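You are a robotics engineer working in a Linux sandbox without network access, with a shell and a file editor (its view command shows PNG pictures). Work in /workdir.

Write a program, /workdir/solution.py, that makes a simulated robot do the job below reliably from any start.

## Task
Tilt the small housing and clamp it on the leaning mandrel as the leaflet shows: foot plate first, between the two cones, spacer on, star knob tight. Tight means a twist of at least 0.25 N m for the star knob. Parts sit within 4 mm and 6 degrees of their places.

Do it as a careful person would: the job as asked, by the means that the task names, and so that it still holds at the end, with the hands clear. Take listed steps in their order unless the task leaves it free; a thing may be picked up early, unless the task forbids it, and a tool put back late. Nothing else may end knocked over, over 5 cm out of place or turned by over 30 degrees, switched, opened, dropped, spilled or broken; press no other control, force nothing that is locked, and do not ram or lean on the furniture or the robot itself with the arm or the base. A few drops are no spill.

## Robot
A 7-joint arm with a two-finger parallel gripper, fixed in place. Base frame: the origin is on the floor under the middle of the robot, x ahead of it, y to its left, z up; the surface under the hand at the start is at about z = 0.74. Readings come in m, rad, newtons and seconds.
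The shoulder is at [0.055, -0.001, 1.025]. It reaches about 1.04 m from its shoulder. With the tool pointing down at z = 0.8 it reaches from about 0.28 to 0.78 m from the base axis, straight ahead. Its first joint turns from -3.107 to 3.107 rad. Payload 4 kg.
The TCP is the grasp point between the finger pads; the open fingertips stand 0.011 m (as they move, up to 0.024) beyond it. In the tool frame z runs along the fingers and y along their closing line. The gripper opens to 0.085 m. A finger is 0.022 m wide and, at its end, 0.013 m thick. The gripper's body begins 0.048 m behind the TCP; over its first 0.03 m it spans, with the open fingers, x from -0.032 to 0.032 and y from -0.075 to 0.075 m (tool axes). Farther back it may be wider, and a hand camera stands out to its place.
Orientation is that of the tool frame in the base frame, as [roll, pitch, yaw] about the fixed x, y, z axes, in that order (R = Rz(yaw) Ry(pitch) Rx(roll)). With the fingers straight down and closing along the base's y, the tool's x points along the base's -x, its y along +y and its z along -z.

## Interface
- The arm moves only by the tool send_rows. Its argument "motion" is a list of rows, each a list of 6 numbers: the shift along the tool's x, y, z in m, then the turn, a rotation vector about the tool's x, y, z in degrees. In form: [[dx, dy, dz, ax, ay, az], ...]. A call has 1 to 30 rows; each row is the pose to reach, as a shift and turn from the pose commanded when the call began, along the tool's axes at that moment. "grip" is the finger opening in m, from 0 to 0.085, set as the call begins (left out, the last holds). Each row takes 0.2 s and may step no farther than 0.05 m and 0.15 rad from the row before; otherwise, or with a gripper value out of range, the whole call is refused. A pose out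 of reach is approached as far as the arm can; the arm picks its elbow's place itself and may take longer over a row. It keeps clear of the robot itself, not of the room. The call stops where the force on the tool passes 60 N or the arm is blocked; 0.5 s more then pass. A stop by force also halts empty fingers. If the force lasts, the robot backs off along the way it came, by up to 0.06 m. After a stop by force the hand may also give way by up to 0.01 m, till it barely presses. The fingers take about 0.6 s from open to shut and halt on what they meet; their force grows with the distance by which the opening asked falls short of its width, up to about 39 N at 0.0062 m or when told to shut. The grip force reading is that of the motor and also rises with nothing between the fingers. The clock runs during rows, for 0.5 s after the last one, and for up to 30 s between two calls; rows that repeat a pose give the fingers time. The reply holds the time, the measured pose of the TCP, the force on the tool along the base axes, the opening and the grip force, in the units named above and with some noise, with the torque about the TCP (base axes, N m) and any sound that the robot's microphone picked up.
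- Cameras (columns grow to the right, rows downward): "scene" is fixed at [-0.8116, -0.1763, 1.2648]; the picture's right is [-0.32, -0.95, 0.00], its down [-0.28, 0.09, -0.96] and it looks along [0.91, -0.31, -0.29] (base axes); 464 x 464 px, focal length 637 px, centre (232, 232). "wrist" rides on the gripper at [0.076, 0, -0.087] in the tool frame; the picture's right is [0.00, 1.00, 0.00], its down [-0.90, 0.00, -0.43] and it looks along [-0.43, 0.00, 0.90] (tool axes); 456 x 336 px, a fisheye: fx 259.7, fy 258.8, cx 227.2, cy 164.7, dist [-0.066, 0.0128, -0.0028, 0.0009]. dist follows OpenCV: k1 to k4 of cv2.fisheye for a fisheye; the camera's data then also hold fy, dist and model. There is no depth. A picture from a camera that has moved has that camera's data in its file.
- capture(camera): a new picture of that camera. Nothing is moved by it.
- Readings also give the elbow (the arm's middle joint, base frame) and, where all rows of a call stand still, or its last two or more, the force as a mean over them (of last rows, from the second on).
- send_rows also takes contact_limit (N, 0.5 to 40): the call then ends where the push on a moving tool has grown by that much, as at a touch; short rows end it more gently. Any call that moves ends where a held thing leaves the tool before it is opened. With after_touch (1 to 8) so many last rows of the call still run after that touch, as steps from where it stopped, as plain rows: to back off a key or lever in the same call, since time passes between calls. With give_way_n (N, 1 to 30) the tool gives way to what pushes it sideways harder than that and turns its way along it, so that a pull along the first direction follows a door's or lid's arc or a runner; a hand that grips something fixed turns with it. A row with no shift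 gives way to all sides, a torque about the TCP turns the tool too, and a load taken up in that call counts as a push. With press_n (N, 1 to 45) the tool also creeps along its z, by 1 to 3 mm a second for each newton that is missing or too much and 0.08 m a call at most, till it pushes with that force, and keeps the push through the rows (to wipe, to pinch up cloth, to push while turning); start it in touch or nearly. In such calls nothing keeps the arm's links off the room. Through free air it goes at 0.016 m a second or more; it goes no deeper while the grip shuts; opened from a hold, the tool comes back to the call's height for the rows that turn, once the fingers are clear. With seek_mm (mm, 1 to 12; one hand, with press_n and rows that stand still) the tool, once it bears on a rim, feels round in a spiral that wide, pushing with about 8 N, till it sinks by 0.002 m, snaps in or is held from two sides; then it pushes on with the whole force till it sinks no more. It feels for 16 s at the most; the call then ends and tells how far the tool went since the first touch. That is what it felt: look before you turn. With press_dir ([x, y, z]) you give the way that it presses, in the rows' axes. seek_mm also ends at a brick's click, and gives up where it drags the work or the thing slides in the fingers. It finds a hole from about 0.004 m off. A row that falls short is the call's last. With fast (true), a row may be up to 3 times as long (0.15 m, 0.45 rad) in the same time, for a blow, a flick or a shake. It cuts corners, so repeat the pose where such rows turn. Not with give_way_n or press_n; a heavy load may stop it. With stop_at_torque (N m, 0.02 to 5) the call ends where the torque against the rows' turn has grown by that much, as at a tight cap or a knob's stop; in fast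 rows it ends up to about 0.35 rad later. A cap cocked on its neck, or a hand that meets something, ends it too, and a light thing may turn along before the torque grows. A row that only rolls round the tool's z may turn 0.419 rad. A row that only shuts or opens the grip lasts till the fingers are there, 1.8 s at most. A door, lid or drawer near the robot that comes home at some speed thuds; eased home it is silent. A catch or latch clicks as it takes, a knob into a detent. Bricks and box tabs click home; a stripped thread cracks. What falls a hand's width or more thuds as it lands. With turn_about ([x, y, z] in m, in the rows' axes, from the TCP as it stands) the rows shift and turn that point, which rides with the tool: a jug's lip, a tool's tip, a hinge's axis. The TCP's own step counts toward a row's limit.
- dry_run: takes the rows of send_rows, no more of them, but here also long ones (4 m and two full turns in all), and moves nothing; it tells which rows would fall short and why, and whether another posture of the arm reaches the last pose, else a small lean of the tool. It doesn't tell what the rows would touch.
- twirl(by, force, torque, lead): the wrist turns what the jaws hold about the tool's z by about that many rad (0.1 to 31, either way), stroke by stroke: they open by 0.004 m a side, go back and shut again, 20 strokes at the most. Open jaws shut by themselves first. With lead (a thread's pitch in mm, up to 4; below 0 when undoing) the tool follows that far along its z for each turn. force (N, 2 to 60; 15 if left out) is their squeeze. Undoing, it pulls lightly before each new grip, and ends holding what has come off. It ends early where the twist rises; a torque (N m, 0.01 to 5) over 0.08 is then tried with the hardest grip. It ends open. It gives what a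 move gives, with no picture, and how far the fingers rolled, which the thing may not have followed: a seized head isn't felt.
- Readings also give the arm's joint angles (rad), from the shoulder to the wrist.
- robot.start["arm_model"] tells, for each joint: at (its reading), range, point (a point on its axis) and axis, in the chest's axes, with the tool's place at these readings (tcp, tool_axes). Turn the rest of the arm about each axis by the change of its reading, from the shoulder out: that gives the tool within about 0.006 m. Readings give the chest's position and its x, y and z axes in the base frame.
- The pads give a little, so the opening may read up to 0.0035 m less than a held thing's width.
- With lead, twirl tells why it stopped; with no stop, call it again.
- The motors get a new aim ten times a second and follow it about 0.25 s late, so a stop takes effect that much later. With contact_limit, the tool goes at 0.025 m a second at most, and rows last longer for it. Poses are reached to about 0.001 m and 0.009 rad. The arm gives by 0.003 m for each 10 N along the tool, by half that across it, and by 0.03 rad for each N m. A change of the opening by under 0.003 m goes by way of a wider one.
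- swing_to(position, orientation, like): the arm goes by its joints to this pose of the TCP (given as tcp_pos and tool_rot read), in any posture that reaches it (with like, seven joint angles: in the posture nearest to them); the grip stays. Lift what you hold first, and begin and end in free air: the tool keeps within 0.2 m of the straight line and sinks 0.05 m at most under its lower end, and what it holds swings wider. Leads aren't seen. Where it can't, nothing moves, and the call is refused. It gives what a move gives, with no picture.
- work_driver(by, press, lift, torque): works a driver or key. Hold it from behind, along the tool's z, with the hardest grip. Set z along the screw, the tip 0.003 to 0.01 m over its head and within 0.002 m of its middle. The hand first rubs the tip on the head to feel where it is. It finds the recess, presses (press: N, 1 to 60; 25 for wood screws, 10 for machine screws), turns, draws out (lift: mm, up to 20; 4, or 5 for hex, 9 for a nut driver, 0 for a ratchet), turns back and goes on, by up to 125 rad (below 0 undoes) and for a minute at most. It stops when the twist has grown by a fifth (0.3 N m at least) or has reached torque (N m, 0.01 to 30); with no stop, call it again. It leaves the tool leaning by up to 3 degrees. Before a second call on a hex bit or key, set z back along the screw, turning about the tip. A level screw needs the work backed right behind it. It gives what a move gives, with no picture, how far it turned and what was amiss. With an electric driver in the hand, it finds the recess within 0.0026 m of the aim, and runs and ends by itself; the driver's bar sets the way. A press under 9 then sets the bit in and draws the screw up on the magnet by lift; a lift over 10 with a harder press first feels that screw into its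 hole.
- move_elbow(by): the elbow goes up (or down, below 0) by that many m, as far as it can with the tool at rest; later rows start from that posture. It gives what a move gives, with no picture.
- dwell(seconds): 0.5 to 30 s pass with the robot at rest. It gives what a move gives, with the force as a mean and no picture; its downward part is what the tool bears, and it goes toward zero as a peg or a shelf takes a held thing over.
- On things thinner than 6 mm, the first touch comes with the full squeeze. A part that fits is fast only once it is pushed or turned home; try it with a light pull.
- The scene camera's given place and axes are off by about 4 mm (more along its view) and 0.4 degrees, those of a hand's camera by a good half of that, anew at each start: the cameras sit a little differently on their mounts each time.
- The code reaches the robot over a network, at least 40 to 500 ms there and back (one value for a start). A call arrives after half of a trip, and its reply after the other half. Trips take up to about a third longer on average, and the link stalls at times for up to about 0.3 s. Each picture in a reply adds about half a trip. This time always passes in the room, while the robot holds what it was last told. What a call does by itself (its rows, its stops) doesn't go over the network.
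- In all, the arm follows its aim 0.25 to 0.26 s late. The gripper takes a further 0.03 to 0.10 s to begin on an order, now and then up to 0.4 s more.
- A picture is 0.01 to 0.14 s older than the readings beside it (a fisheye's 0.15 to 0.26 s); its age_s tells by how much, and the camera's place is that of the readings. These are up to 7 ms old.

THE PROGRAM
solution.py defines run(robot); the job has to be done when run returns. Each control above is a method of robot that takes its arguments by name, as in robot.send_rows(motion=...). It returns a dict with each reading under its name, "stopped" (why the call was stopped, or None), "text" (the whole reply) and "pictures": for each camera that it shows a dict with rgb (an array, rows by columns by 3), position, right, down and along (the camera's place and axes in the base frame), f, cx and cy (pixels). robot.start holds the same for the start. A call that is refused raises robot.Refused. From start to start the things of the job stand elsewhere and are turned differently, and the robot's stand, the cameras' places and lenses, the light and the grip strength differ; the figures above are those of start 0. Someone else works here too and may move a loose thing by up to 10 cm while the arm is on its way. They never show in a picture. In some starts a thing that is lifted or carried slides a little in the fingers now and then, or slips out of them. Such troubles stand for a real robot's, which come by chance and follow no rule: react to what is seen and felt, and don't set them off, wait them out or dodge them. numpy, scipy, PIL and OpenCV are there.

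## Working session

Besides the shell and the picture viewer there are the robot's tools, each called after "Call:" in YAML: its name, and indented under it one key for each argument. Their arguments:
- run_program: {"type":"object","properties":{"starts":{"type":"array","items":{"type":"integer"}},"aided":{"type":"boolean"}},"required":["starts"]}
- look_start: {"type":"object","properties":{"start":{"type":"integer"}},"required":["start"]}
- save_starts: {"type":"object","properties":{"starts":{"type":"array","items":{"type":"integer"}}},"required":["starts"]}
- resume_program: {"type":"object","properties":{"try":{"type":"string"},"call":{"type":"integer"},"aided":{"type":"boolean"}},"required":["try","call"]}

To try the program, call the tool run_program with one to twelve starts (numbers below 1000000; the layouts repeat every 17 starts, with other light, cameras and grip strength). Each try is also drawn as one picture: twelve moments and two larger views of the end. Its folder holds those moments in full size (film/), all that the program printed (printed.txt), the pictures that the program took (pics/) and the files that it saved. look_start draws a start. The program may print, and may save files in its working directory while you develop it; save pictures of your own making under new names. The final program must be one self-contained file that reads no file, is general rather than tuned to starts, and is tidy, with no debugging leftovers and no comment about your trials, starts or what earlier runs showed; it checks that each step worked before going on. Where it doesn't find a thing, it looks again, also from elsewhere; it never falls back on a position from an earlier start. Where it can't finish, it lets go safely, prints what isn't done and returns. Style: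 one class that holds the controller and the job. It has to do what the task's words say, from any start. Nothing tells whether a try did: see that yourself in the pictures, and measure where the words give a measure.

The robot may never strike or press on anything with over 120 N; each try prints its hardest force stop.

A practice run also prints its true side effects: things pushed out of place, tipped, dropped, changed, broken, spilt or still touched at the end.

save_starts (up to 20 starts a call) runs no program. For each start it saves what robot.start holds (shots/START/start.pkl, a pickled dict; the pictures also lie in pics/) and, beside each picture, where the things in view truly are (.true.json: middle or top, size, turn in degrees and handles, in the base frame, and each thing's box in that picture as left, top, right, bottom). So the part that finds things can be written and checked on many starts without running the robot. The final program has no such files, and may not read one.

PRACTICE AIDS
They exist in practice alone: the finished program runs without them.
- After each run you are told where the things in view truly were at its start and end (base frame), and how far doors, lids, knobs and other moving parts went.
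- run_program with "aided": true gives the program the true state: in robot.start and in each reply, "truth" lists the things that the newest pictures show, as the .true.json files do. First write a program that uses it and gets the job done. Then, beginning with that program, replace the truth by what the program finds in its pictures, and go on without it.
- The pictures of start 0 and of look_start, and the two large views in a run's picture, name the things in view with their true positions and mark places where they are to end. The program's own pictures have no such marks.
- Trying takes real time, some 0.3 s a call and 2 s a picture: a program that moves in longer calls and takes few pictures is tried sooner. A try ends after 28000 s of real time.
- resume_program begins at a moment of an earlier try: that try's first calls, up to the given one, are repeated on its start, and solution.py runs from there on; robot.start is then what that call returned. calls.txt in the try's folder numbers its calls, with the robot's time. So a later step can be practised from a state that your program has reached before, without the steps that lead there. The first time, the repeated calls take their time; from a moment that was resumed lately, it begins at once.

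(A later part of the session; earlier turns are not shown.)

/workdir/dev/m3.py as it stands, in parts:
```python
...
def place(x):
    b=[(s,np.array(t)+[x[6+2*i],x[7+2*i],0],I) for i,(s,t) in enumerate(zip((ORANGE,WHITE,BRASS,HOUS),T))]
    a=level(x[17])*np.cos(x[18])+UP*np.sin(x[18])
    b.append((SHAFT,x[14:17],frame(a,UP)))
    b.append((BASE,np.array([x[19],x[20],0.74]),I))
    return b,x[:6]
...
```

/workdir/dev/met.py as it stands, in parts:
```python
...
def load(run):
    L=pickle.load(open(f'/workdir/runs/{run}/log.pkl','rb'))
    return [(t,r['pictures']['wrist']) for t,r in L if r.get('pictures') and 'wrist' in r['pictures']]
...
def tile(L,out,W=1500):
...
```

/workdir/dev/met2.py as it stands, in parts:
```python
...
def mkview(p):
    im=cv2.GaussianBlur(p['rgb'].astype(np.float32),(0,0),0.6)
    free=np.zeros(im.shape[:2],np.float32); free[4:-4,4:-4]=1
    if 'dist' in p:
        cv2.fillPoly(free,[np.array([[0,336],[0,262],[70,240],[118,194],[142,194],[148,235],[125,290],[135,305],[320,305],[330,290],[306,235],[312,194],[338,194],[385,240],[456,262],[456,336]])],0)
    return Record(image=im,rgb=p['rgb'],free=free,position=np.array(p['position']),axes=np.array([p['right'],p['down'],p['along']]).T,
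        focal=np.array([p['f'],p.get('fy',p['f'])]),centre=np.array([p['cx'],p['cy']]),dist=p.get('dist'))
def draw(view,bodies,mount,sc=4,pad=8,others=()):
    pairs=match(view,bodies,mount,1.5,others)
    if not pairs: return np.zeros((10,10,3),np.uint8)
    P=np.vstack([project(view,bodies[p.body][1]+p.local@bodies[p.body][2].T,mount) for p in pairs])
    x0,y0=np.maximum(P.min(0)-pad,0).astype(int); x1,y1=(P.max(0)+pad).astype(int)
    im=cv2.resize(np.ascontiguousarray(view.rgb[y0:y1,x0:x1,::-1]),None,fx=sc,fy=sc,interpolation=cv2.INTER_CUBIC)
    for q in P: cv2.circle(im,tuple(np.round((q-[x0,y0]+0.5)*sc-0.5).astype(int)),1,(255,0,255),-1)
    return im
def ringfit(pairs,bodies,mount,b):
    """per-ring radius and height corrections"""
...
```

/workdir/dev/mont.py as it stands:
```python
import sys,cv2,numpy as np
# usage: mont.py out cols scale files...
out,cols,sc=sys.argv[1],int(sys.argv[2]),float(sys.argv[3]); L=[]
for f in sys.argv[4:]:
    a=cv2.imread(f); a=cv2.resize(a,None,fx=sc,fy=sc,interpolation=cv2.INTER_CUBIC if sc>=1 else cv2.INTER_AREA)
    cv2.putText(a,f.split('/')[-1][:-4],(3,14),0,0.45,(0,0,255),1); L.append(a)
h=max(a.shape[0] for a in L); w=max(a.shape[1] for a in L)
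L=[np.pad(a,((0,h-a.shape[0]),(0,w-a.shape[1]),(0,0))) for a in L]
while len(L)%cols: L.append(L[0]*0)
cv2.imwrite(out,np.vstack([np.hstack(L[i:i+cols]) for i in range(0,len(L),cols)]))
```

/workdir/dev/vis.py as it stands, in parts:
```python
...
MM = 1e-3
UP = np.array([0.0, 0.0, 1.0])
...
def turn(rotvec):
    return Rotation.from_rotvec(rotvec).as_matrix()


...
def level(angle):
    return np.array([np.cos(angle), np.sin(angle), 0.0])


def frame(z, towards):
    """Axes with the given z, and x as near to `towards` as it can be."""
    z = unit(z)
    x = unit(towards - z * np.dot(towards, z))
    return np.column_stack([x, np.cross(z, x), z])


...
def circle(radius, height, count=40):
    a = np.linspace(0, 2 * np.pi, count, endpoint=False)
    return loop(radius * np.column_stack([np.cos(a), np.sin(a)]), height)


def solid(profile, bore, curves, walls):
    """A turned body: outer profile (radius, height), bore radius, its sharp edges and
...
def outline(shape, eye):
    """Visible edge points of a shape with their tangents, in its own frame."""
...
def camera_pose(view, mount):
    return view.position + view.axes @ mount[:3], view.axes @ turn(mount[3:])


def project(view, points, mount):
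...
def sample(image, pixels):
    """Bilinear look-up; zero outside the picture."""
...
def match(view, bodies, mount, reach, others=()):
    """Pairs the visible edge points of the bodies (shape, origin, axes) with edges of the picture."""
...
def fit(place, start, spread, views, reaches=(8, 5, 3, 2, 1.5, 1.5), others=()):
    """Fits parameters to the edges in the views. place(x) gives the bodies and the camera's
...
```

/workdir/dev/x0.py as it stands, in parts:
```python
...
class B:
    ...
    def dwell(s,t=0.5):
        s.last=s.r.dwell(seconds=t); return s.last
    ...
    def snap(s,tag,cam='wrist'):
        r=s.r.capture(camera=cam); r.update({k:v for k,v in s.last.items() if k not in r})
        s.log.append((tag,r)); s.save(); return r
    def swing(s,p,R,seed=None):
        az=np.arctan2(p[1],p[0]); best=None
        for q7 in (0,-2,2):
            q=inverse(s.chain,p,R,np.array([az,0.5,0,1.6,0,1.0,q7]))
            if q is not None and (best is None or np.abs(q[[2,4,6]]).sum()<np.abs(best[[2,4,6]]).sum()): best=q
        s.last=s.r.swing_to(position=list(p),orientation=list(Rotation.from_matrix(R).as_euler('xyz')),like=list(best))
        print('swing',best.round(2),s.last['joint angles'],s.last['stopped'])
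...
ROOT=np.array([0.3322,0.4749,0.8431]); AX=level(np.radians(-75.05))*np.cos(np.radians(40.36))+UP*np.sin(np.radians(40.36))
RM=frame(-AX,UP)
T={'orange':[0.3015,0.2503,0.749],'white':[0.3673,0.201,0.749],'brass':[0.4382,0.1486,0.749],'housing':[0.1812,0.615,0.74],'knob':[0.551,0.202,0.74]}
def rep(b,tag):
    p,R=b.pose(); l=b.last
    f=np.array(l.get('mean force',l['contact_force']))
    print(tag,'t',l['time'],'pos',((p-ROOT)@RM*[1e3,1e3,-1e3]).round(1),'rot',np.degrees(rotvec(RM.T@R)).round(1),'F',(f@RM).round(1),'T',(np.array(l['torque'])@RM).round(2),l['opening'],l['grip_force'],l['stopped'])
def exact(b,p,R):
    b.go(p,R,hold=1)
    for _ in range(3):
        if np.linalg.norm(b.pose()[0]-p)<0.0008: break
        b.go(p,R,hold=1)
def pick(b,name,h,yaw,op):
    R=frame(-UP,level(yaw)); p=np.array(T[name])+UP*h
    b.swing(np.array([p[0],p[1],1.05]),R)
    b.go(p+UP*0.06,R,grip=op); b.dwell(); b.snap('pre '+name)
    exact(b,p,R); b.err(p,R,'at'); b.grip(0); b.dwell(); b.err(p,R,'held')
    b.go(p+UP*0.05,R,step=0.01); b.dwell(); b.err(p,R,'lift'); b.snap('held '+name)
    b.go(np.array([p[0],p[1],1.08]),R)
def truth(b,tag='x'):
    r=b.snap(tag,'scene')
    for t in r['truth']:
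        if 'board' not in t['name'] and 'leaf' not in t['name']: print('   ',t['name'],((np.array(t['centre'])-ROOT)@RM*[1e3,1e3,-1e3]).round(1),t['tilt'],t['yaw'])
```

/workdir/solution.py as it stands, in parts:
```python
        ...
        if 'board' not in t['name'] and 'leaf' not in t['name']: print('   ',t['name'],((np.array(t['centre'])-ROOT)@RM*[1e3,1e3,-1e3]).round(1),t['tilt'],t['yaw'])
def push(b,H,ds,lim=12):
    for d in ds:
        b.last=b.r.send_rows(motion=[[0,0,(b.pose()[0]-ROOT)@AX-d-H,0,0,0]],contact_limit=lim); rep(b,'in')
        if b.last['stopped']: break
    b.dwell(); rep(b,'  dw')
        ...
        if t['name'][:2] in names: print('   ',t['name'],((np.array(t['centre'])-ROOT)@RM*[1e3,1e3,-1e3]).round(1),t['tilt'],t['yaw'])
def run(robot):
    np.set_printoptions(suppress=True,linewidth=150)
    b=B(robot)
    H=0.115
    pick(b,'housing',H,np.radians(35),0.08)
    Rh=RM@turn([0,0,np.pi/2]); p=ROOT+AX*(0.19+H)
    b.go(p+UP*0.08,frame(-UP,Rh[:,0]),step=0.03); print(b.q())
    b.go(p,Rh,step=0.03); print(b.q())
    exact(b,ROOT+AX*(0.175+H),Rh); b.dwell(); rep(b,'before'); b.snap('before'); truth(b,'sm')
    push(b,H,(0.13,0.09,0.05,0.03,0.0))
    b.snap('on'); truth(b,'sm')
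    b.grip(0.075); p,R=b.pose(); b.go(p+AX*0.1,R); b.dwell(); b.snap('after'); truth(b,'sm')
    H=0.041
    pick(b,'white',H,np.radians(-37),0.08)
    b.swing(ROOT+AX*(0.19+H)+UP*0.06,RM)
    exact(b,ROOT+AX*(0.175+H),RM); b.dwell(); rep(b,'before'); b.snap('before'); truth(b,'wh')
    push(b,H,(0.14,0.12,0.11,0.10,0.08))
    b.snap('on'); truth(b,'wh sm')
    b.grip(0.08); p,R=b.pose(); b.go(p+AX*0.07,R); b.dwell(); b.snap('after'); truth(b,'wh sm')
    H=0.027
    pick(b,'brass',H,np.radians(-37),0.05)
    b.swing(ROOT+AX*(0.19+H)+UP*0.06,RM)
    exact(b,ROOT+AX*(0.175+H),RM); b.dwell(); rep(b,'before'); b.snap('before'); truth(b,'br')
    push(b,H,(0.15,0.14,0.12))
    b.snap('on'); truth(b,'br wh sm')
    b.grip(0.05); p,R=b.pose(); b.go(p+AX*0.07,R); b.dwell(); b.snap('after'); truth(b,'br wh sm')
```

View /workdir/dev/a.png

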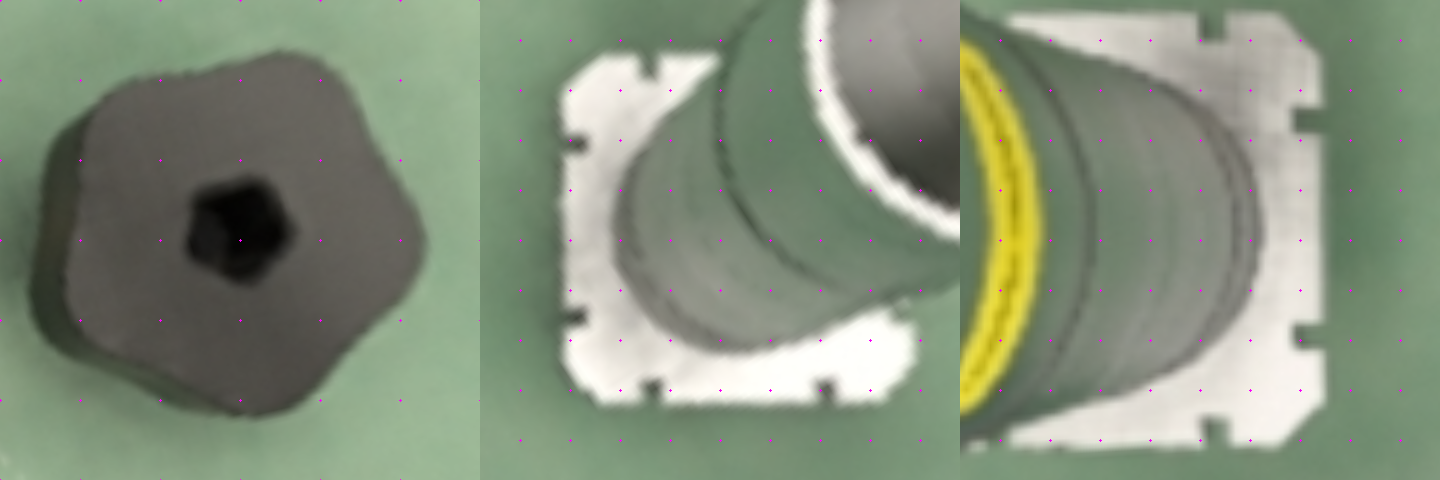

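```bash
cd /workdir; python3 - <<'EOF'
s=open('solution.py').read()
i=s.index('def push(b'); j=s.index('def run(robot)')
open('dev/x0.py','a').write(s[i:j])
EOF
cat dev/vis.py dev/kin.py dev/x0.py > solution.py; cat >> solution.py <<'EOF'
def run(robot):
    np.set_printoptions(suppress=True,linewidth=150)
    b=B(robot)
    H=0.032; T['knob']=[0.5504,0.2032,0.74]
    pick(b,'knob',H,np.radians(-5.6+18+90-72),0.07)
    b.swing(ROOT+AX*(0.19+H)+UP*0.06,RM)
    exact(b,ROOT+AX*(0.172+H),RM); b.dwell(); rep(b,'before'); b.snap('before'); truth(b,'st')
    push(b,H,(0.14,),lim=4)
    b.snap('on'); truth(b,'st')
    b.last=robot.send_rows(motion=[[0]*6]*3,press_n=8,seek_mm=3); rep(b,'seek'); print(b.last['text']); truth(b,'st')
    for k in range(4):
        b.last=robot.twirl(by=12,force=20,torque=0.5,lead=1.75); rep(b,'twirl'); print([l for l in b.last['text'].split('\n') if l.split(':')[0] not in ('time','tcp_pos','tool_rot','contact_force','torque','opening','grip_force','elbow','chest position','chest axes')]); print(b.last.keys()); truth(b,'st'); b.snap('tw')
EOF
```

```text
(no output)
```

Call:
resume_program:
  try: "008_start2"
  call: 149
  aided: true

```text
start 2: the program ran to its end; ended at 453 s after 37 calls; force stops 0; side effects: none; picture: runs/009_start2/film.png
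truly, at the start (base frame, m): orange cone middle [0.301, 0.25, 0.776], turned -37.0 degrees; small housing middle [0.181, 0.615, 0.795], turned 125.0 degrees; white cone middle [0.367, 0.201, 0.766], turned -37.0 degrees; brass spacer middle [0.438, 0.149, 0.757], turned -37.0 degrees; star knob middle [0.551, 0.202, 0.754], turned -133.0 degrees; peg board middle [0.369, 0.199, 0.757], turned -37.0 degrees
truly, at the end (base frame, m): small housing middle [0.345, 0.425, 0.886], turned 105.0 degrees; white cone middle [0.355, 0.389, 0.918], turned 105.0 degrees; brass spacer middle [0.36, 0.37, 0.934], turned 102.0 degrees; star knob middle [0.364, 0.354, 0.949], turned -105.0 degrees; peg board middle [0.37, 0.2, 0.757], turned -37.0 degrees; leaflet middle [0.673, 0.643, 0.873], turned -33.0 degrees
e tool went since the first touch: [-0.0003, 0.0015, -0.0013]
chest position: [-0.0005, -0.0012, 1.0254]
chest axes: [[1.0, 0.0, 0.0], [0.0, 1.0, 0.0002], [0.0, -0.0002, 1.0]]
    star knob [ -0.3  -0.6 174.7] 50 -52.0
twirl t 304.8 pos [  1.6  -1.  186.7] rot [  0.4  -2.  146.2] F [-0.1 -0.3 -0.1] T [-0.03 -0.01  0.  ] 0.0711 0.1 None
['mean force: [-0.23, -0.17, 0.01]', 'joint angles: [0.234, 0.463, -0.07, 1.962, -1.031, 1.04, -0.304]', 'fingers rolled: 12.008', 'strokes: 5']
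dict_keys(['stopped', 'text', 'time', 'tcp_pos', 'tool_rot', 'contact_force', 'mean force', 'torque', 'opening', 'grip_force', 'joint angles', 'elbow', 'chest position', 'chest axes', 'fingers rolled', 'strokes', 'truth', 'pictures'])
    star knob [  0.1   0.2 171.1] 50 -15.0
twirl t 366.4 pos [ -0.5  -0.2 184.4] rot [  1.   -1.5 114.1] F [-0.4  0.1  0.2] T [-0.01  0.   -0.02] 0.0715 0.0 None
['mean force: [0.16, -0.02, -0.45]', 'joint angles: [0.091, 0.487, -0.274, 1.958, -0.97, 0.955, 0.204]', 'fingers rolled: 12.008', 'strokes: 6']
dict_keys(['stopped', 'text', 'time', 'tcp_pos', 'tool_rot', 'contact_force', 'mean force', 'torque', 'opening', 'grip_force', 'joint angles', 'elbow', 'chest position', 'chest axes', 'fingers rolled', 'strokes', 'truth', 'pictures'])
    star knob [ -0.   -0.3 168.2] 50 7.0
twirl t 417.2 pos [  0.6  -0.3 179.7] rot [  1.5   1.2 -98.1] F [-0.3  0.2  0. ] T [-0.    0.02 -0.  ] 0.0711 0.0 None
['mean force: [0.28, -0.08, -0.22]', 'joint angles: [0.342, 0.468, 0.058, 1.967, -1.08, 1.077, -2.283]', 'fingers rolled: 12.008', 'strokes: 5']
dict_keys(['stopped', 'text', 'time', 'tcp_pos', 'tool_rot', 'contact_force', 'mean force', 'torque', 'opening', 'grip_force', 'joint angles', 'elbow', 'chest position', 'chest axes', 'fingers rolled', 'strokes', 'truth', 'pictures'])
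    star knob [ -0.3  -0.5 163.8] 50 25.0
twirl t 452.9 pos [  0.6  -0.6 179. ] rot [   0.3    1.4 -159.3] F [ 0.1 -0.1  0.2] T [ 0.01 -0.    0.02] 0.0698 0.1 the twist at the wrist rose to the torque asked for
['mean force: [-0.15, 0.15, -0.08]', 'joint angles: [0.229, 0.469, -0.094, 1.976, -1.051, 1.004, -1.241]', 'fingers rolled: 3.054', 'strokes: 5', 'stopped: the twist at the wrist rose to the torque asked for']
dict_keys(['stopped', 'text', 'time', 'tcp_pos', 'tool_rot', 'contact_force', 'mean force', 'torque', 'opening', 'grip_force', 'joint angles', 'elbow', 'chest position', 'chest axes', 'fingers rolled', 'strokes', 'truth', 'pictures'])
    star knob [ -0.3  -0.5 163.8] 50 -105.0
```

```bash
cd /workdir; R=$(ls -d runs/*/ | tail -1); cat ${R}printed.txt | grep -v "^swing\|^grip\|^at\|^held"| head -26 | cut -c1-260;  F=($(ls ${R}pics/*wrist.png | tail -n 7 ) ); python3 dev/mont.py dev/a.png 3 1.0 ${F[@]:0:3} ${F[@]:3:1} ${F[@]:5:2}; tail -n 24 ${R}calls.txt | tr '\n' ';'
```

```text
lift 222.5 [-0.9  0.2 48.1] [-3.9  3.5  0.4] [1.2, 0.5, -0.8] [0.0, 0.0, -0.01] 0.048 22.2
before t 236.1 pos [ -0.2   0.6 204.6] rot [ 0.  -0.3  0.1] F [-0.6 -0.1  0.5] T [0.03 0.03 0.02] 0.048 22.7 None
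    star knob [ -0.6   1.2 185.9] 50 -51.0
in t 237.8 pos [ -0.4  -0.4 192.1] rot [-0.3 -0.3 -0. ] F [-1.6 -1.5 -1.1] T [-0.04 -0.01 -0.  ] 0.048 22.7 stopped in row 1: the force on the tool changed by as much as was asked; the commanded pose now lies on the row's line, as far along as the tool got
  dw t 238.9 pos [ -0.4  -0.4 192.1] rot [-0.3 -0.3 -0. ] F [-0.5 -2.6 -1. ] T [-0.06 -0.02  0.04] 0.048 22.5 None
    star knob [ -0.3  -0.6 174.7] 50 -50.0
seek t 256.2 pos [ -1.3  -0.7 189.6] rot [0.2 0.3 0.1] F [-0.  -1.  -6.8] T [-0.11  0.05 -0.03] 0.048 21.9 None
time: 256.2
tcp_pos: [0.369, 0.3343, 0.9649]
tool_rot: [-3.136, -0.872, 1.83]
contact_force: [0.3, -6.1, 4.1]
mean force: [0.37, -5.25, 4.37]
torque: [0.07, -0.08, -0.06]
opening: 0.048
joint angles: [0.133, 0.461, -0.195, 1.977, -1.014, 0.981, 2.241]
elbow: [0.2448, 0.0196, 1.4037]
joints allow a turn about the tool's z of: [5.411, -2.793]
the tool went since the first touch: [-0.0003, 0.0015, -0.0013]
chest position: [-0.0005, -0.0012, 1.0254]
chest axes: [[1.0, 0.0, 0.0], [0.0, 1.0, 0.0002], [0.0, -0.0002, 1.0]]
    star knob [ -0.3  -0.6 174.7] 50 -52.0
twirl t 304.8 pos [  1.6  -1.  186.7] rot [  0.4  -2.  146.2] F [-0.1 -0.3 -0.1] T [-0.03 -0.01  0.  ] 0.0711 0.1 None
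['mean force: [-0.23, -0.17, 0.01]', 'joint angles: [0.234, 0.463, -0.07, 1.962, -1.031, 1.04, -0.304]', 'fingers rolled: 12.008', 'strokes: 5']
dict_keys(['stopped', 'text', 'time', 'tcp_pos', 'tool_rot', 'contact_force', 'mean force', 'torque', 'opening', 'grip_force', 'joint angles', 'elbow', 'chest position', 'chest axes', 'fingers rolled', 'strokes', 'truth', 'pictures'])
    star knob [  0.1   0.2 171.1] 50 -15.0
twirl t 366.4 pos [ -0.5  -0.2 184.4] rot [  1.   -1.5 114.1] F [-0.4  0.1  0.2] T [-0.01  0.   -0.02] 0.0715 0.0 None
163 233.1 s send_rows;164 234.0 s send_rows;165 235.0 s send_rows;166 236.1 s dwell;167 236.1 s capture;168 236.2 s capture;169 237.8 s send_rows;170 238.9 s dwell;171 239.0 s capture;172 239.1 s capture;173 256.2 s send_rows;174 256.3 s capture;175 304.8 s twirl;176 304.9 s capture;177 305.0 s capture;178 366.4 s twirl;179 366.4 s capture;180 366.5 s capture;181 417.2 s twirl;182 417.2 s capture;183 417.3 s capture;184 452.9 s twirl;185 452.9 s capture;186 453.1 s capture;
```

View /workdir/dev/a.png

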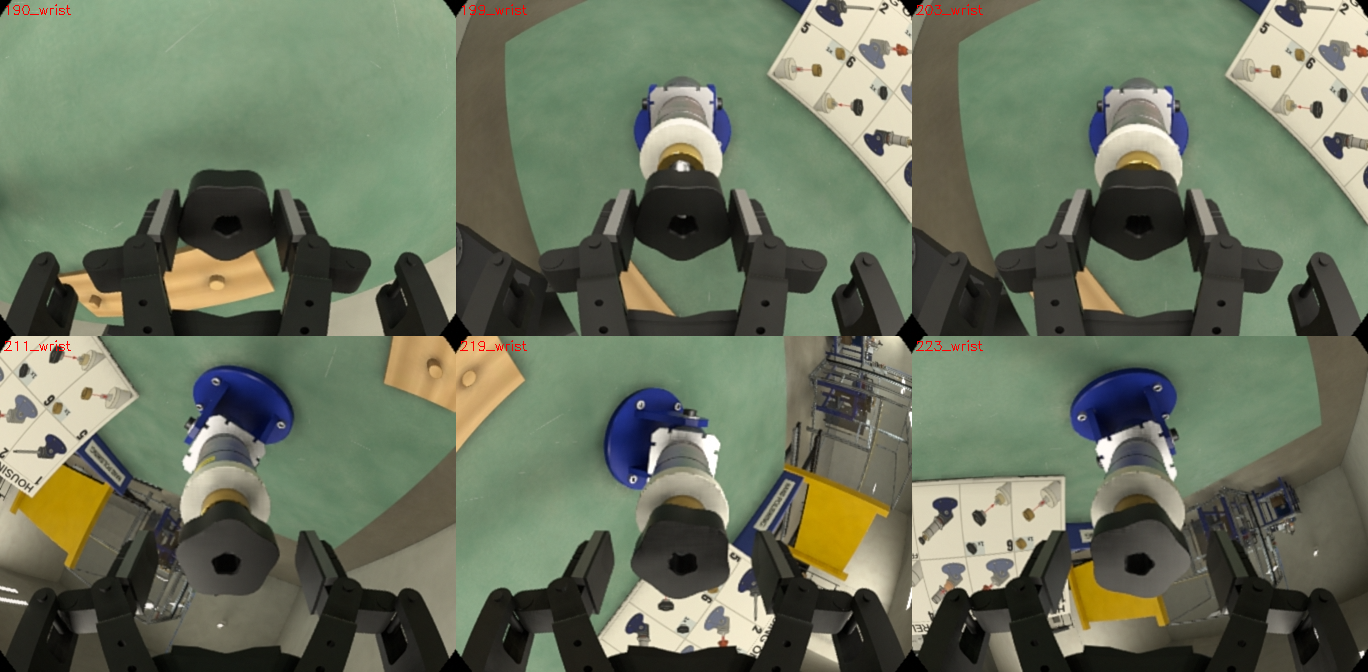

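Call:
save_starts:
  starts: [17,18,19,20,21,22,23,24,25,26,27,28,29,30,31,32,33,34,35,36]

```text
shots/17: start.pkl, pics/000_scene.true.json, pics/000_wrist.true.json
shots/18: start.pkl, pics/000_scene.true.json, pics/000_wrist.true.json
shots/19: start.pkl, pics/000_scene.true.json, pics/000_wrist.true.json
shots/20: start.pkl, pics/000_scene.true.json, pics/000_wrist.true.json
shots/21: start.pkl, pics/000_scene.true.json, pics/000_wrist.true.json
shots/22: start.pkl, pics/000_scene.true.json, pics/000_wrist.true.json
shots/23: start.pkl, pics/000_scene.true.json, pics/000_wrist.true.json
shots/24: start.pkl, pics/000_scene.true.json, pics/000_wrist.true.json
shots/25: start.pkl, pics/000_scene.true.json, pics/000_wrist.true.json
shots/26: start.pkl, pics/000_scene.true.json, pics/000_wrist.true.json
shots/27: start.pkl, pics/000_scene.true.json, pics/000_wrist.true.json
shots/28: start.pkl, pics/000_scene.true.json, pics/000_wrist.true.json
shots/29: start.pkl, pics/000_scene.true.json, pics/000_wrist.true.json
shots/30: start.pkl, pics/000_scene.true.json, pics/000_wrist.true.json
shots/31: start.pkl, pics/000_scene.true.json, pics/000_wrist.true.json
shots/32: start.pkl, pics/000_scene.true.json, pics/000_wrist.true.json
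shots/33: start.pkl, pics/000_scene.true.json, pics/000_wrist.true.json
shots/34: start.pkl, pics/000_scene.true.json, pics/000_wrist.true.json
shots/35: start.pkl, pics/000_scene.true.json, pics/000_wrist.true.json
shots/36: start.pkl, pics/000_scene.true.json, pics/000_wrist.true.json
```

```bash
cd /workdir/dev
cat > c1.py <<'EOF'
from met2 import *
import json
np.set_printoptions(suppress=True,linewidth=170,precision=2)
Z=np.zeros(6)
def starts(ids):
    for i in ids:
        d=pickle.load(open(f'../shots/{i}/start.pkl','rb')); T={}
        for c in ('scene','wrist'):
            for t in json.load(open(f'../shots/{i}/pics/000_{c}.true.json'))['things']: T[t['name']]=t
        yield i,d,T
def tablecol(v):
    g=np.mgrid[-0.9:0.9:0.015,-0.9:0.9:0.015].reshape(2,-1).T; g=g[(np.hypot(*g.T)>0.3)&(np.hypot(*g.T)<0.9)]
    px=project(v,np.c_[g,np.full(len(g),0.74)],Z); c=sample(v.image,px[sample(v.free,px)>0.99])+1
    gr=c[:,1]/(c[:,0]+c[:,2])*2; gr[(c[:,1]<c[:,2])|(c[:,1]<30)]=0
    return np.median(c[gr>np.percentile(gr,75)],0)
if __name__=='__main__':
  S={}
  for i,d,T in starts(range(37)):
    for cam in ('scene','wrist'):
        v=mkview(d['pictures'][cam]); tc=tablecol(v); S.setdefault((cam,'table'),[]).append(tc)
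        for n,r,dz in (('orange cone',10,0.027),('white cone',18,0.017),('brass spacer',11.5,0.008),('star knob',14,0.014),('small housing',23.6,0.055)):
            if n not in T: continue
            P=circle(r,0)[0]+T[n]['centre']+UP*dz; px=project(v,P,Z)
            if sample(v.free,px).min()<1: continue
            S.setdefault((cam,n),[]).append(np.median(sample(v.image,px),0)/tc)
        w=np.array(T['white cone']['centre']);o=np.array(T['orange cone']['centre']); px=project(v,(w+(w-o)*0.55)*[1,1,0]+UP*0.749+circle(30,0)[0]*[1,1,1],Z)
        if sample(v.free,px).min()>=1: S.setdefault((cam,'wood'),[]).append(np.median(sample(v.image,px),0)/tc)
  for k,c in sorted(S.items()):
    c=np.array(c); f=np.c_[np.log(c[:,0]/c[:,1]),np.log(c[:,2]/c[:,1]),c[:,1]]
    print(k,len(c),np.median(c,0),'lo',f.min(0),'med',np.median(f,0),'hi',f.max(0))
EOF
python3 c1.py; python3 - <<'EOF'
import json
for i in (0,17,34,2,19,36,4,21):
    print(i,[(t['name'][:5],t['centre'],t['size']) for t in json.load(open(f'/workdir/shots/{i}/pics/000_scene.true.json'))['things'] if t['name'][:2] in ('sm','br')])
EOF
```

```text
('scene', 'brass spacer') 37 [1.6  1.08 0.85] lo [ 0.08 -1.09  0.57] med [ 0.39 -0.29  1.08] hi [0.6  0.05 1.8 ]
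('scene', 'orange cone') 37 [1.41 0.88 0.67] lo [ 0.03 -0.69  0.24] med [ 0.51 -0.2   0.88] hi [0.91 1.01 1.12]
('scene', 'small housing') 37 [1.03 0.97 1.01] lo [-0.    0.    0.21] med [0.1  0.06 0.97] hi [0.23 0.69 1.11]
('scene', 'star knob') 37 [0.73 0.58 0.68] lo [0.06 0.04 0.37] med [0.2  0.14 0.58] hi [0.24 0.16 0.99]
('scene', 'table') 37 [113.57 139.57 118.52] lo [ -0.28  -0.28 117.53] med [ -0.21  -0.18 139.57] hi [ -0.1   -0.09 164.37]
('scene', 'white cone') 37 [2.21 1.79 2.08] lo [0.1  0.02 1.19] med [0.23 0.15 1.79] hi [0.43 0.21 2.08]
('scene', 'wood') 37 [1.63 1.09 0.88] lo [ 0.37 -0.27  0.82] med [ 0.41 -0.2   1.09] hi [ 0.45 -0.14  1.26]
('wrist', 'brass spacer') 27 [1.69 1.2  0.86] lo [ 0.16 -0.5   0.89] med [ 0.38 -0.31  1.2 ] hi [0.47 0.04 1.43]
('wrist', 'orange cone') 36 [1.67 0.84 0.61] lo [ 0.11 -0.51  0.75] med [ 0.67 -0.35  0.84] hi [ 0.87 -0.02  1.08]
('wrist', 'small housing') 25 [1.2  1.03 1.13] lo [0.02 0.02 0.75] med [0.13 0.1  1.03] hi [0.19 0.16 1.29]
('wrist', 'star knob') 29 [0.79 0.64 0.74] lo [0.14 0.07 0.51] med [0.21 0.14 0.64] hi [0.23 0.16 0.87]
('wrist', 'table') 37 [124.85 152.39 130.84] lo [ -0.29  -0.25 119.1 ] med [ -0.21  -0.17 152.39] hi [ -0.06  -0.09 191.87]
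('wrist', 'white cone') 30 [2.04 1.65 1.9 ] lo [0.13 0.09 1.27] med [0.21 0.17 1.65] hi [0.28 0.25 1.94]
('wrist', 'wood') 28 [1.72 1.18 1.02] lo [ 0.26 -0.2   1.11] med [ 0.37 -0.15  1.18] hi [ 0.42 -0.04  1.29]
0 [('small', [0.298, -0.504, 0.795], [0.068, 0.068, 0.11]), ('brass', [0.024, -0.474, 0.757], [0.03, 0.03, 0.016])]
17 [('small', [0.298, -0.504, 0.795], [0.068, 0.068, 0.11]), ('brass', [0.024, -0.474, 0.757], [0.03, 0.03, 0.016])]
34 [('small', [0.298, -0.504, 0.795], [0.068, 0.068, 0.11]), ('brass', [0.024, -0.474, 0.757], [0.03, 0.03, 0.016])]
2 [('small', [0.181, 0.615, 0.795], [0.068, 0.068, 0.11]), ('brass', [0.438, 0.149, 0.757], [0.03, 0.03, 0.016])]
19 [('small', [0.181, 0.615, 0.795], [0.068, 0.068, 0.11]), ('brass', [0.438, 0.149, 0.757], [0.03, 0.03, 0.016])]
36 [('small', [0.181, 0.615, 0.795], [0.068, 0.068, 0.11]), ('brass', [0.438, 0.149, 0.757], [0.03, 0.03, 0.016])]
4 [('small', [0.133, 0.533, 0.795], [0.068, 0.068, 0.11]), ('brass', [0.529, 0.079, 0.757], [0.03, 0.03, 0.016])]
21 [('small', [0.133, 0.533, 0.795], [0.068, 0.068, 0.11]), ('brass', [0.529, 0.079, 0.757], [0.03, 0.03, 0.016])]
```

```bash
cd /workdir/dev; cat > see.py <<'EOF'


def ramp(value, low, high):
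    return np.clip((value - low) / (high - low), 0, 1)


def finger_boxes(opening):
    """Boxes (centre, half size) in the tool frame that hold the fingers and the gripper's body."""
    reach = fingertip(opening)
    boxes = [((0, 0, -0.10), (0.034, 0.045, 0.052))]
    for side in (-1, 1):
        boxes.append(((0, side * (opening / 2 + 0.0065), reach - 0.02), (0.0115, 0.007, 0.0205)))
        boxes.append(((0, side * (opening / 2 + 0.016), reach - 0.052), (0.018, 0.019, 0.017)))
        boxes.append(((0, side * (opening / 4 + 0.032), -0.052), (0.02, 0.026, 0.012)))
    return [(np.array(centre), np.array(half)) for centre, half in boxes]


def fingertip(opening):
    """How far the fingertips stand beyond the TCP at this opening."""
    return np.sqrt(0.0572 ** 2 - (opening / 2 - 0.005) ** 2) - 0.0322


def make_view(picture, hand=None):
    """A picture with its camera, colour classes and edge maps. `hand` is (TCP, axes, opening)
    for the wrist camera, whose picture shows the fingers."""
    rgb = picture["rgb"].astype(np.float32)
    view = Record(rgb=picture["rgb"], position=np.array(picture["position"], float),
                  axes=Rotation.from_matrix(np.column_stack([picture[k] for k in ("right", "down", "along")])).as_matrix(),
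                  focal=np.array([picture["f"], picture.get("fy", picture["f"])]),
                  centre=np.array([picture["cx"], picture["cy"]]), dist=picture.get("dist"),
                  image=cv2.GaussianBlur(rgb, (0, 0), 0.6), free=np.zeros(rgb.shape[:2], np.float32))
    view.free[3:-3, 3:-3] = 1
    if hand is not None:
        tcp, axes, opening = hand
        rows, columns = np.indices(rgb.shape[:2])
        view.free[np.hypot(columns - view.centre[0], rows - view.centre[1]) > 0.97 * view.focal[0]] = 0
        corners = np.array([(x, y, z) for x in (-1, 0, 1) for y in (-1, 0, 1) for z in (-1, 0, 1)])
        for centre, half in finger_boxes(opening):
            pixels = project(view, tcp + (centre + corners * half) @ axes.T, NO_ERROR)
            hull = cv2.convexHull(pixels.round().astype(np.int32))
            cv2.fillConvexPoly(view.free, hull, 0)
            cv2.polylines(view.free, [hull], True, 0, 7)
    view.classes = colour_classes(view)
    view.edges = edge_maps(view.image) * view.free[..., None]
    return view


def colour_classes(view):
    """How much each pixel looks like each material, with the green bench as the colour reference."""
    spots = grid(np.array([0, 0, BENCH]), 1.0, 0.015)
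    pixels = project(view, spots[np.hypot(spots[:, 0], spots[:, 1]) > 0.3], NO_ERROR)
    seen = sample(view.image, pixels[sample(view.free, pixels) > 0.99]) + 1
    if len(seen) < 50:
        seen = view.image[::4, ::4].reshape(-1, 3) + 1
    green = 2 * seen[:, 1] / (seen[:, 0] + seen[:, 2]) * (seen[:, 1] > seen[:, 2]) * (seen[:, 1] > 40)
    bench = np.median(seen[green >= np.percentile(green, 70)], axis=0)
    r, g, b = np.moveaxis((view.image + 4) / (bench + 4) * np.float32([0.81, 1, 0.85]), 2, 0)
    red, blue = np.log(r / g), np.log(b / g)
    grey = ramp(np.hypot(red, blue), 0.19, 0.10)
    classes = {
        "blue": ramp(blue, 0.3, 0.55),
        "orange": ramp(red, 0.32, 0.48) * ramp(blue, -0.15, -0.3),
        "white": grey * ramp(g, 0.95, 1.2),
        "black": ramp(g, 0.9, 0.7) * ramp(np.abs(red), 0.17, 0.1) * ramp(np.abs(blue), 0.35, 0.25),
        "brass": ramp(-blue - 1.5 * red, 0.1, 0.25) * ramp(red, -0.05, 0.03),
        "steel": grey * ramp(g, 0.5, 0.8),
        "ground": np.maximum(ramp(np.hypot(red + 0.21, blue + 0.17), 0.19, 0.11),
                             ramp(np.hypot(red - 0.15, blue + 0.33), 0.24, 0.16) * ramp(g, 0.6, 0.8)),
    }
    return {name: (value * view.free).astype(np.float32) for name, value in classes.items()}


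def edge_maps(image):
    """For eight directions, how clearly an edge with that normal lies at or next to each pixel."""
    gx, gy = cv2.Sobel(image, cv2.CV_32F, 1, 0) / 8, cv2.Sobel(image, cv2.CV_32F, 0, 1) / 8
    slopes = [np.linalg.norm(gx * np.cos(a) + gy * np.sin(a), axis=2) for a in np.arange(8) * np.pi / 8]
    maps = [ramp(slopes[k] - 2 * slopes[k - 4], 2, 12).astype(np.float32) for k in range(8)]
    return np.dstack([cv2.GaussianBlur(cv2.dilate(m, np.ones((2, 2))), (0, 0), 0.9) for m in maps])


def grid(centre, half, step):
    offsets = np.arange(-half, half + step / 2, step)
    return centre + np.array([(x, y, 0.0) for x in offsets for y in offsets])


def blobs(view, colour, centre, half, size, mount, count):
    """Places on the level of `centre` where a colour is densest over a patch of this size."""
    step = size / 5
    spots = grid(centre, half, step)
    side = round(len(spots) ** 0.5)
    plan = sample(view.classes[colour], project(view, spots, mount)).reshape(side, side)
    plan = cv2.GaussianBlur(plan, (0, 0), 2.0)
    distance = np.hypot(spots[:, 0], spots[:, 1])
    peaks = (plan == cv2.dilate(plan, np.ones((7, 7)))).ravel() & (distance > 0.2) & (distance < 1.0)
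    around = sample(view.classes["ground"], project(view, spots[peaks, None] + circle(1.3 * size / MM, 0, 16)[0], mount))
    strength = plan.ravel()[peaks] * ramp(around.mean(axis=1), 0.1, 0.45)
    order = np.argsort(-strength)[:count]
    return spots[peaks][order[strength[order] > 0.03]]


def best_shift(view, bodies, mount, half):
    """Slides the bodies over the bench to where their edges match best: (score, shift)."""
    eye = camera_pose(view, mount)[0]
    points, tangents = [], []
    for shape, origin, axes in bodies:
        local, along = outline(shape, (eye - origin) @ axes)
        points.append(origin + local @ axes.T)
        tangents.append(along @ axes.T)
    stride = 1 + sum(map(len, points)) // 120
    points, tangents = np.vstack(points)[::stride], np.vstack(tangents)[::stride]
    pixels = project(view, points, mount)
    along = project(view, points + 0.1 * MM * tangents, mount) - pixels
    bins = np.round(np.arctan2(-along[:, 0], along[:, 1]) * 8 / np.pi).astype(int) % 8
    flow = np.stack([project(view, points + MM * e, mount) - pixels for e in np.eye(3)[:2]]) / MM
    shifts = grid(np.zeros(3), half, 1.5 / np.linalg.norm(flow, axis=2).mean(axis=1).max())
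    moved = np.round(pixels + np.tensordot(shifts[:, :2], flow, 1)).astype(int)
    moved = np.clip(moved, 0, np.array(view.free.shape[::-1]) - 1)
    scores = view.edges[moved[..., 1], moved[..., 0], bins].mean(axis=1)
    return scores.max(), shifts[scores.argmax()]
EOF
cat > shapes.py <<'EOF'


BENCH = 0.74
NO_ERROR = np.zeros(6)
MOUNT_SPREAD = [0.003] * 3 + [0.005] * 3

SHAFT = solid([(33, -85), (33, 0), (8, 0), (8, 145), (6, 148), (6, 162)], -1,
              [circle(32.7, 0, 60), circle(5.0, 162, 24), circle(7.9, 144.3, 24)],
              [((8, 5), (8, 144)), ((5.9, 149), (5.9, 160))])
FOOT = solid([(70, 0), (70, 12)], -1, [circle(70, 0, 70), circle(70, 11, 70)], [])


def mandrel_bodies(x):
    """x: the middle of the disc's face, heading, lean, and the foot's offset from its usual place."""
    axes = frame(level(x[3]) * np.cos(x[4]) + UP * np.sin(x[4]), UP)
    foot = x[:3] + turn(UP * x[3]) @ (x[5:8] + [-0.030, 0, -0.103])
    return [(SHAFT, x[:3], axes), (FOOT, foot, np.eye(3))]
EOF
cat > dv.py <<'EOF'
import pickle,json,os
for f in ('vis','see','shapes'): exec(open(f'/workdir/dev/{f}.py').read())
from met import tile
import met2; draw=met2.draw; ringfit=met2.ringfit
np.set_printoptions(suppress=True,linewidth=170,precision=3)
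def hand(d): return np.array(d['tcp_pos']),Rotation.from_euler('xyz',d['tool_rot']).as_matrix(),d['opening']
def hand_of_pic(p,opening=0.085):
    C=np.column_stack([p[k] for k in ('right','down','along')]); M=np.array([[0,1,0],[-0.9027,0,-0.4302],[-0.4302,0,0.9027]]).T
    R=C@M.T; return np.array(p['position'])-R@[0.076,0,-0.087],R,opening
def logviews(run):
    L=pickle.load(open(f'/workdir/runs/{run}/log.pkl','rb'))
    return [(t,make_view(r['pictures']['wrist'],hand_of_pic(r['pictures']['wrist'],r.get('opening',0.085))),r) for t,r in L if r.get('pictures') and 'wrist' in r['pictures']]
def starts(ids):
    for i in ids:
        d=pickle.load(open(f'/workdir/shots/{i}/start.pkl','rb')); T={}
        for c in ('scene','wrist'):
            for t in json.load(open(f'/workdir/shots/{i}/pics/000_{c}.true.json'))['things']: T[t['name']]=t
        yield i,d,T
EOF
cat > m5.py <<'EOF'
from dv import *
A=logviews('003_start2');B=logviews('004_start2');C=logviews('005_start2')
V=[v for t,v,_ in A+B+C if t in('mandrel','axial','near','roll')]
x0=[0.3322,0.4749,0.8431,np.radians(-75.05),np.radians(40.36),0,0,0]+[0]*6
r=fit(lambda x:(mandrel_bodies(x),x[8:]),x0,[.005]*3+[.03,.03,.005,.002,.002]+MOUNT_SPREAD,V,(10,8,6,4,3,2,2,1.5,1.5))
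print(r.x[:3]*1e3,np.degrees(r.x[3:5]),r.x[5:]*1e3,r.support,'\n',r.sigma*1e3)
b,m=mandrel_bodies(r.x),r.x[8:]
pairs=[p for v in V for p in match(v,b,m,3)]
for i in range(2): ringfit(pairs,b,m,i)
D=logviews('008_start2')
L=[(v.rgb[...,::-1]*(0.6+0.4*v.free[...,None])+np.array([0,0,70])*(1-v.free[...,None])).clip(0,255).astype(np.uint8) for v in (V[0],D[2][1],D[-3][1])]
tile(L+[draw(v,b,m,2) for v in V[-5:]],'b.png')
EOF
python3 m5.py
```

```text
[332.989 475.32  841.795] [-74.95   40.078] [-4.473  0.417 -0.945  1.301  2.776  0.181 -0.331 -0.574  2.672] 0.5787236094474792 
 [0.114 0.121 0.176 1.417 0.987 0.25  0.221 0.637 0.212 0.205 0.343 0.792 0.86  1.475]
  ring (np.float64(32.7), np.float64(0.0)) 648 -> [32.76  0.08] w 0.55
  ring (np.float64(7.9), np.float64(144.3)) 185 -> [  7.8  143.97] w 0.37
  ring (np.float64(5.0), np.float64(162.0)) 255 -> [  4.94 161.87] w 0.49
  ring (np.float64(70.0), np.float64(0.0)) 319 -> [71.02  3.01] w 0.51
  ring (np.float64(70.0), np.float64(11.0)) 568 -> [70.97 12.41] w 0.34
```

View /workdir/dev/b.png

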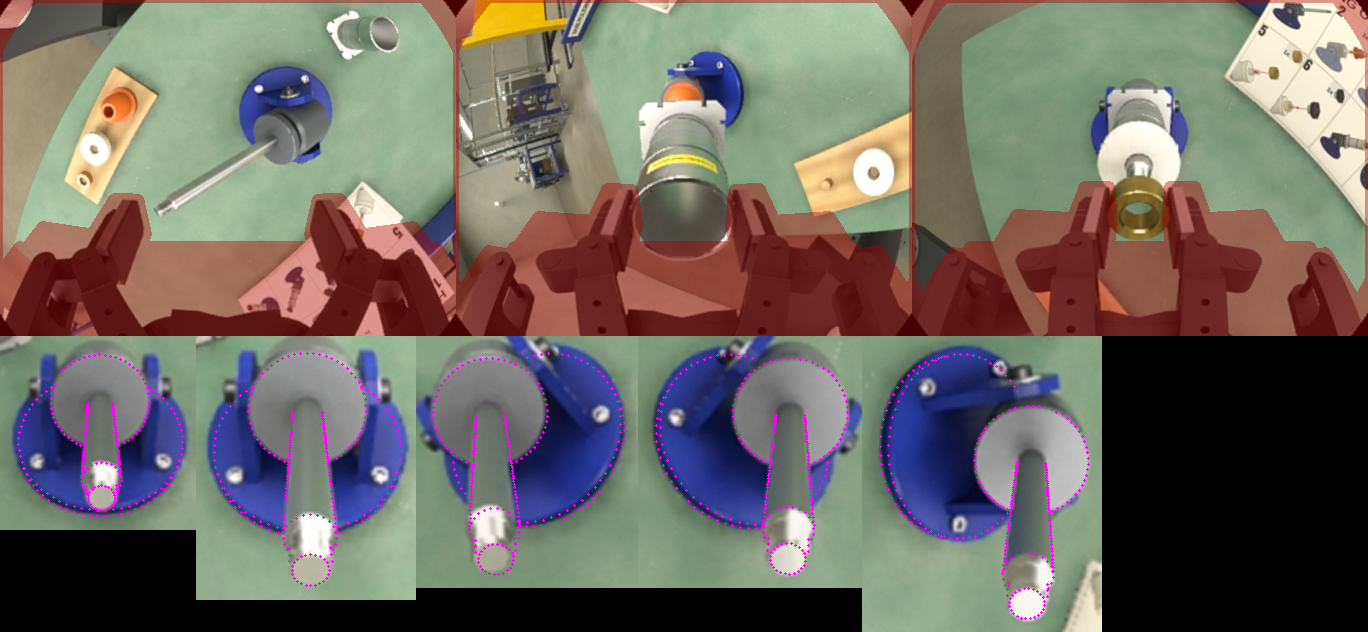

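```bash
cd /workdir/dev; python3 - <<'EOF'
s=open('see.py').read()
i=s.index('def finger_boxes'); j=s.index('def fingertip')
s=s[:i]+'''def finger_boxes(opening):
    """Boxes (centre, half size) in the tool frame that hold the fingers and the palm."""
    reach = fingertip(opening)
    boxes = [((0, 0, -0.065), (0.019, 0.04, 0.017))]
    for side in (-1, 1):
        boxes.append(((0, side * (opening / 2 + 0.0065), reach - 0.019), (0.011, 0.0065, 0.019)))
        boxes.append(((0, side * (opening / 2 + 0.016), reach - 0.055), (0.0175, 0.018, 0.014)))
        boxes.append(((0, side * (opening / 4 + 0.034), -0.058), (0.0175, 0.022, 0.01)))
    return np.array(boxes)


'''+s[j:]
open('see.py','w').write(s)
s=open('shapes.py').read()
s=s.replace('FOOT = solid([(70, 0), (70, 12)], -1, [circle(70, 0, 70), circle(70, 11, 70)], [])','FOOT = solid([(71, 0), (71, 12)], -1, [circle(71, 2, 70), circle(71, 12, 70)], [])').replace('-0.030, 0, -0.103','-0.0345, 0, -0.103')
s+='''

WRIST_BOXES = np.array([((0, 0, -0.066), (0.032, 0.075, 0.018)),
                        ((0, 0, -0.11), (0.04, 0.045, 0.035)),
                        ((0, 0, -0.23), (0.047, 0.047, 0.09)),
                        ((0.07, 0, -0.098), (0.032, 0.02, 0.027)),
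                        ((-0.05, 0, -0.115), (0.018, 0.025, 0.025)),
                        ((0.06, 0, -0.158), (0.028, 0.048, 0.018))])


def spot_mandrel(view):
    """Rough parameters of the mandrel from one view, with the score of the match."""
    best = (0.0, None)
    for seed in blobs(view, "blue", UP * (BENCH + 0.02), 1.0, 0.1, NO_ERROR, 2):
        for heading in np.radians(np.arange(0, 360, 8)):
            x = np.array([*(seed[:2] + 0.0345 * level(heading)[:2]), BENCH + 0.103, heading, np.radians(40), 0, 0, 0])
            score, shift = best_shift(view, mandrel_bodies(x), NO_ERROR, 0.045)
            x[:3] += shift
            best = max(best, (score, x), key=lambda pair: pair[0])
    return best
'''
open('shapes.py','w').write(s)
EOF
cat > m6.py <<'EOF'
from dv import *
import time
L=[]
for i,d,T in starts((7,8,0,10,15)):
    v=make_view(d['pictures']['scene']); tcp,R,op=hand(d); im=cv2.resize(v.rgb[...,::-1].copy(),None,fx=2,fy=2,interpolation=cv2.INTER_CUBIC); A=[]
    cs=np.array([(x,y,z) for x in(-1,1) for y in(-1,1) for z in(-1,1)])
    for c,h in [*WRIST_BOXES,*finger_boxes(op)]:
        P=(project(v,tcp+(c+cs*h)@R.T,NO_ERROR)*2).astype(np.int32); A.append(P)
        cv2.polylines(im,[cv2.convexHull(P)],True,(255,0,255),1)
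    A=np.vstack(A); x0,y0=np.maximum(A.min(0)-20,0); x1,y1=A.max(0)+20; L.append(im[y0:y1,x0:x1])
tile(L,'b.png',1800)
for i,d,T in starts(range(17)):
    t=time.time(); vs=[make_view(d['pictures']['scene']),make_view(d['pictures']['wrist'],hand(d))]
    o=''
    for v in vs:
        s,x=spot_mandrel(v)
        o+=' | %.2f %s %.0f'%(s,x[:2],np.degrees(x[3])-360) if x is not None else ' | none'
    print(i,o,'%.1fs'%(time.time()-t))
EOF
python3 m6.py
```

```text
0  | 0.64 [ 0.405 -0.618] -208 | 0.20 [ 0.407 -0.572] -200 0.9s
1  | 0.66 [0.371 0.556] -72 | 0.31 [0.37  0.575] -72 1.1s
2  | 0.76 [0.324 0.458] -72 | 0.59 [0.328 0.474] -72 1.2s
3  | 0.69 [0.435 0.446] -72 | 0.51 [0.397 0.459] -152 0.6s
4  | 0.77 [0.325 0.462] -72 | 0.61 [0.326 0.472] -72 0.9s
5  | 0.75 [0.433 0.493] -80 | 0.39 [0.394 0.532] -152 1.1s
6  | 0.70 [0.403 0.54 ] -72 | 0.39 [0.393 0.538] -72 0.7s
7  | 0.74 [0.304 0.584] -72 | 0.29 [0.344 0.501] -80 0.8s
8  | 0.73 [0.362 0.511] -72 | 0.68 [0.372 0.51 ] -80 0.6s
9  | 0.68 [0.369 0.511] -72 | 0.52 [0.362 0.511] -72 1.1s
10  | 0.69 [0.511 0.135] -120 | 0.68 [0.519 0.157] -120 1.3s
11  | 0.78 [0.67  0.105] -120 | 0.58 [0.669 0.099] -120 1.1s
12  | 0.67 [0.292 0.502] -72 | 0.58 [0.291 0.505] -72 0.7s
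13  | 0.65 [0.37  0.564] -72 | 0.27 [0.387 0.486] -88 0.6s
14  | 0.66 [0.411 0.521] -72 | 0.44 [0.392 0.547] -80 0.8s
15  | 0.59 [0.324 0.452] -72 | 0.32 [0.361 0.384] -80 1.1s
16  | 0.72 [0.467 0.492] -72 | 0.41 [0.471 0.472] -72 0.7s
```

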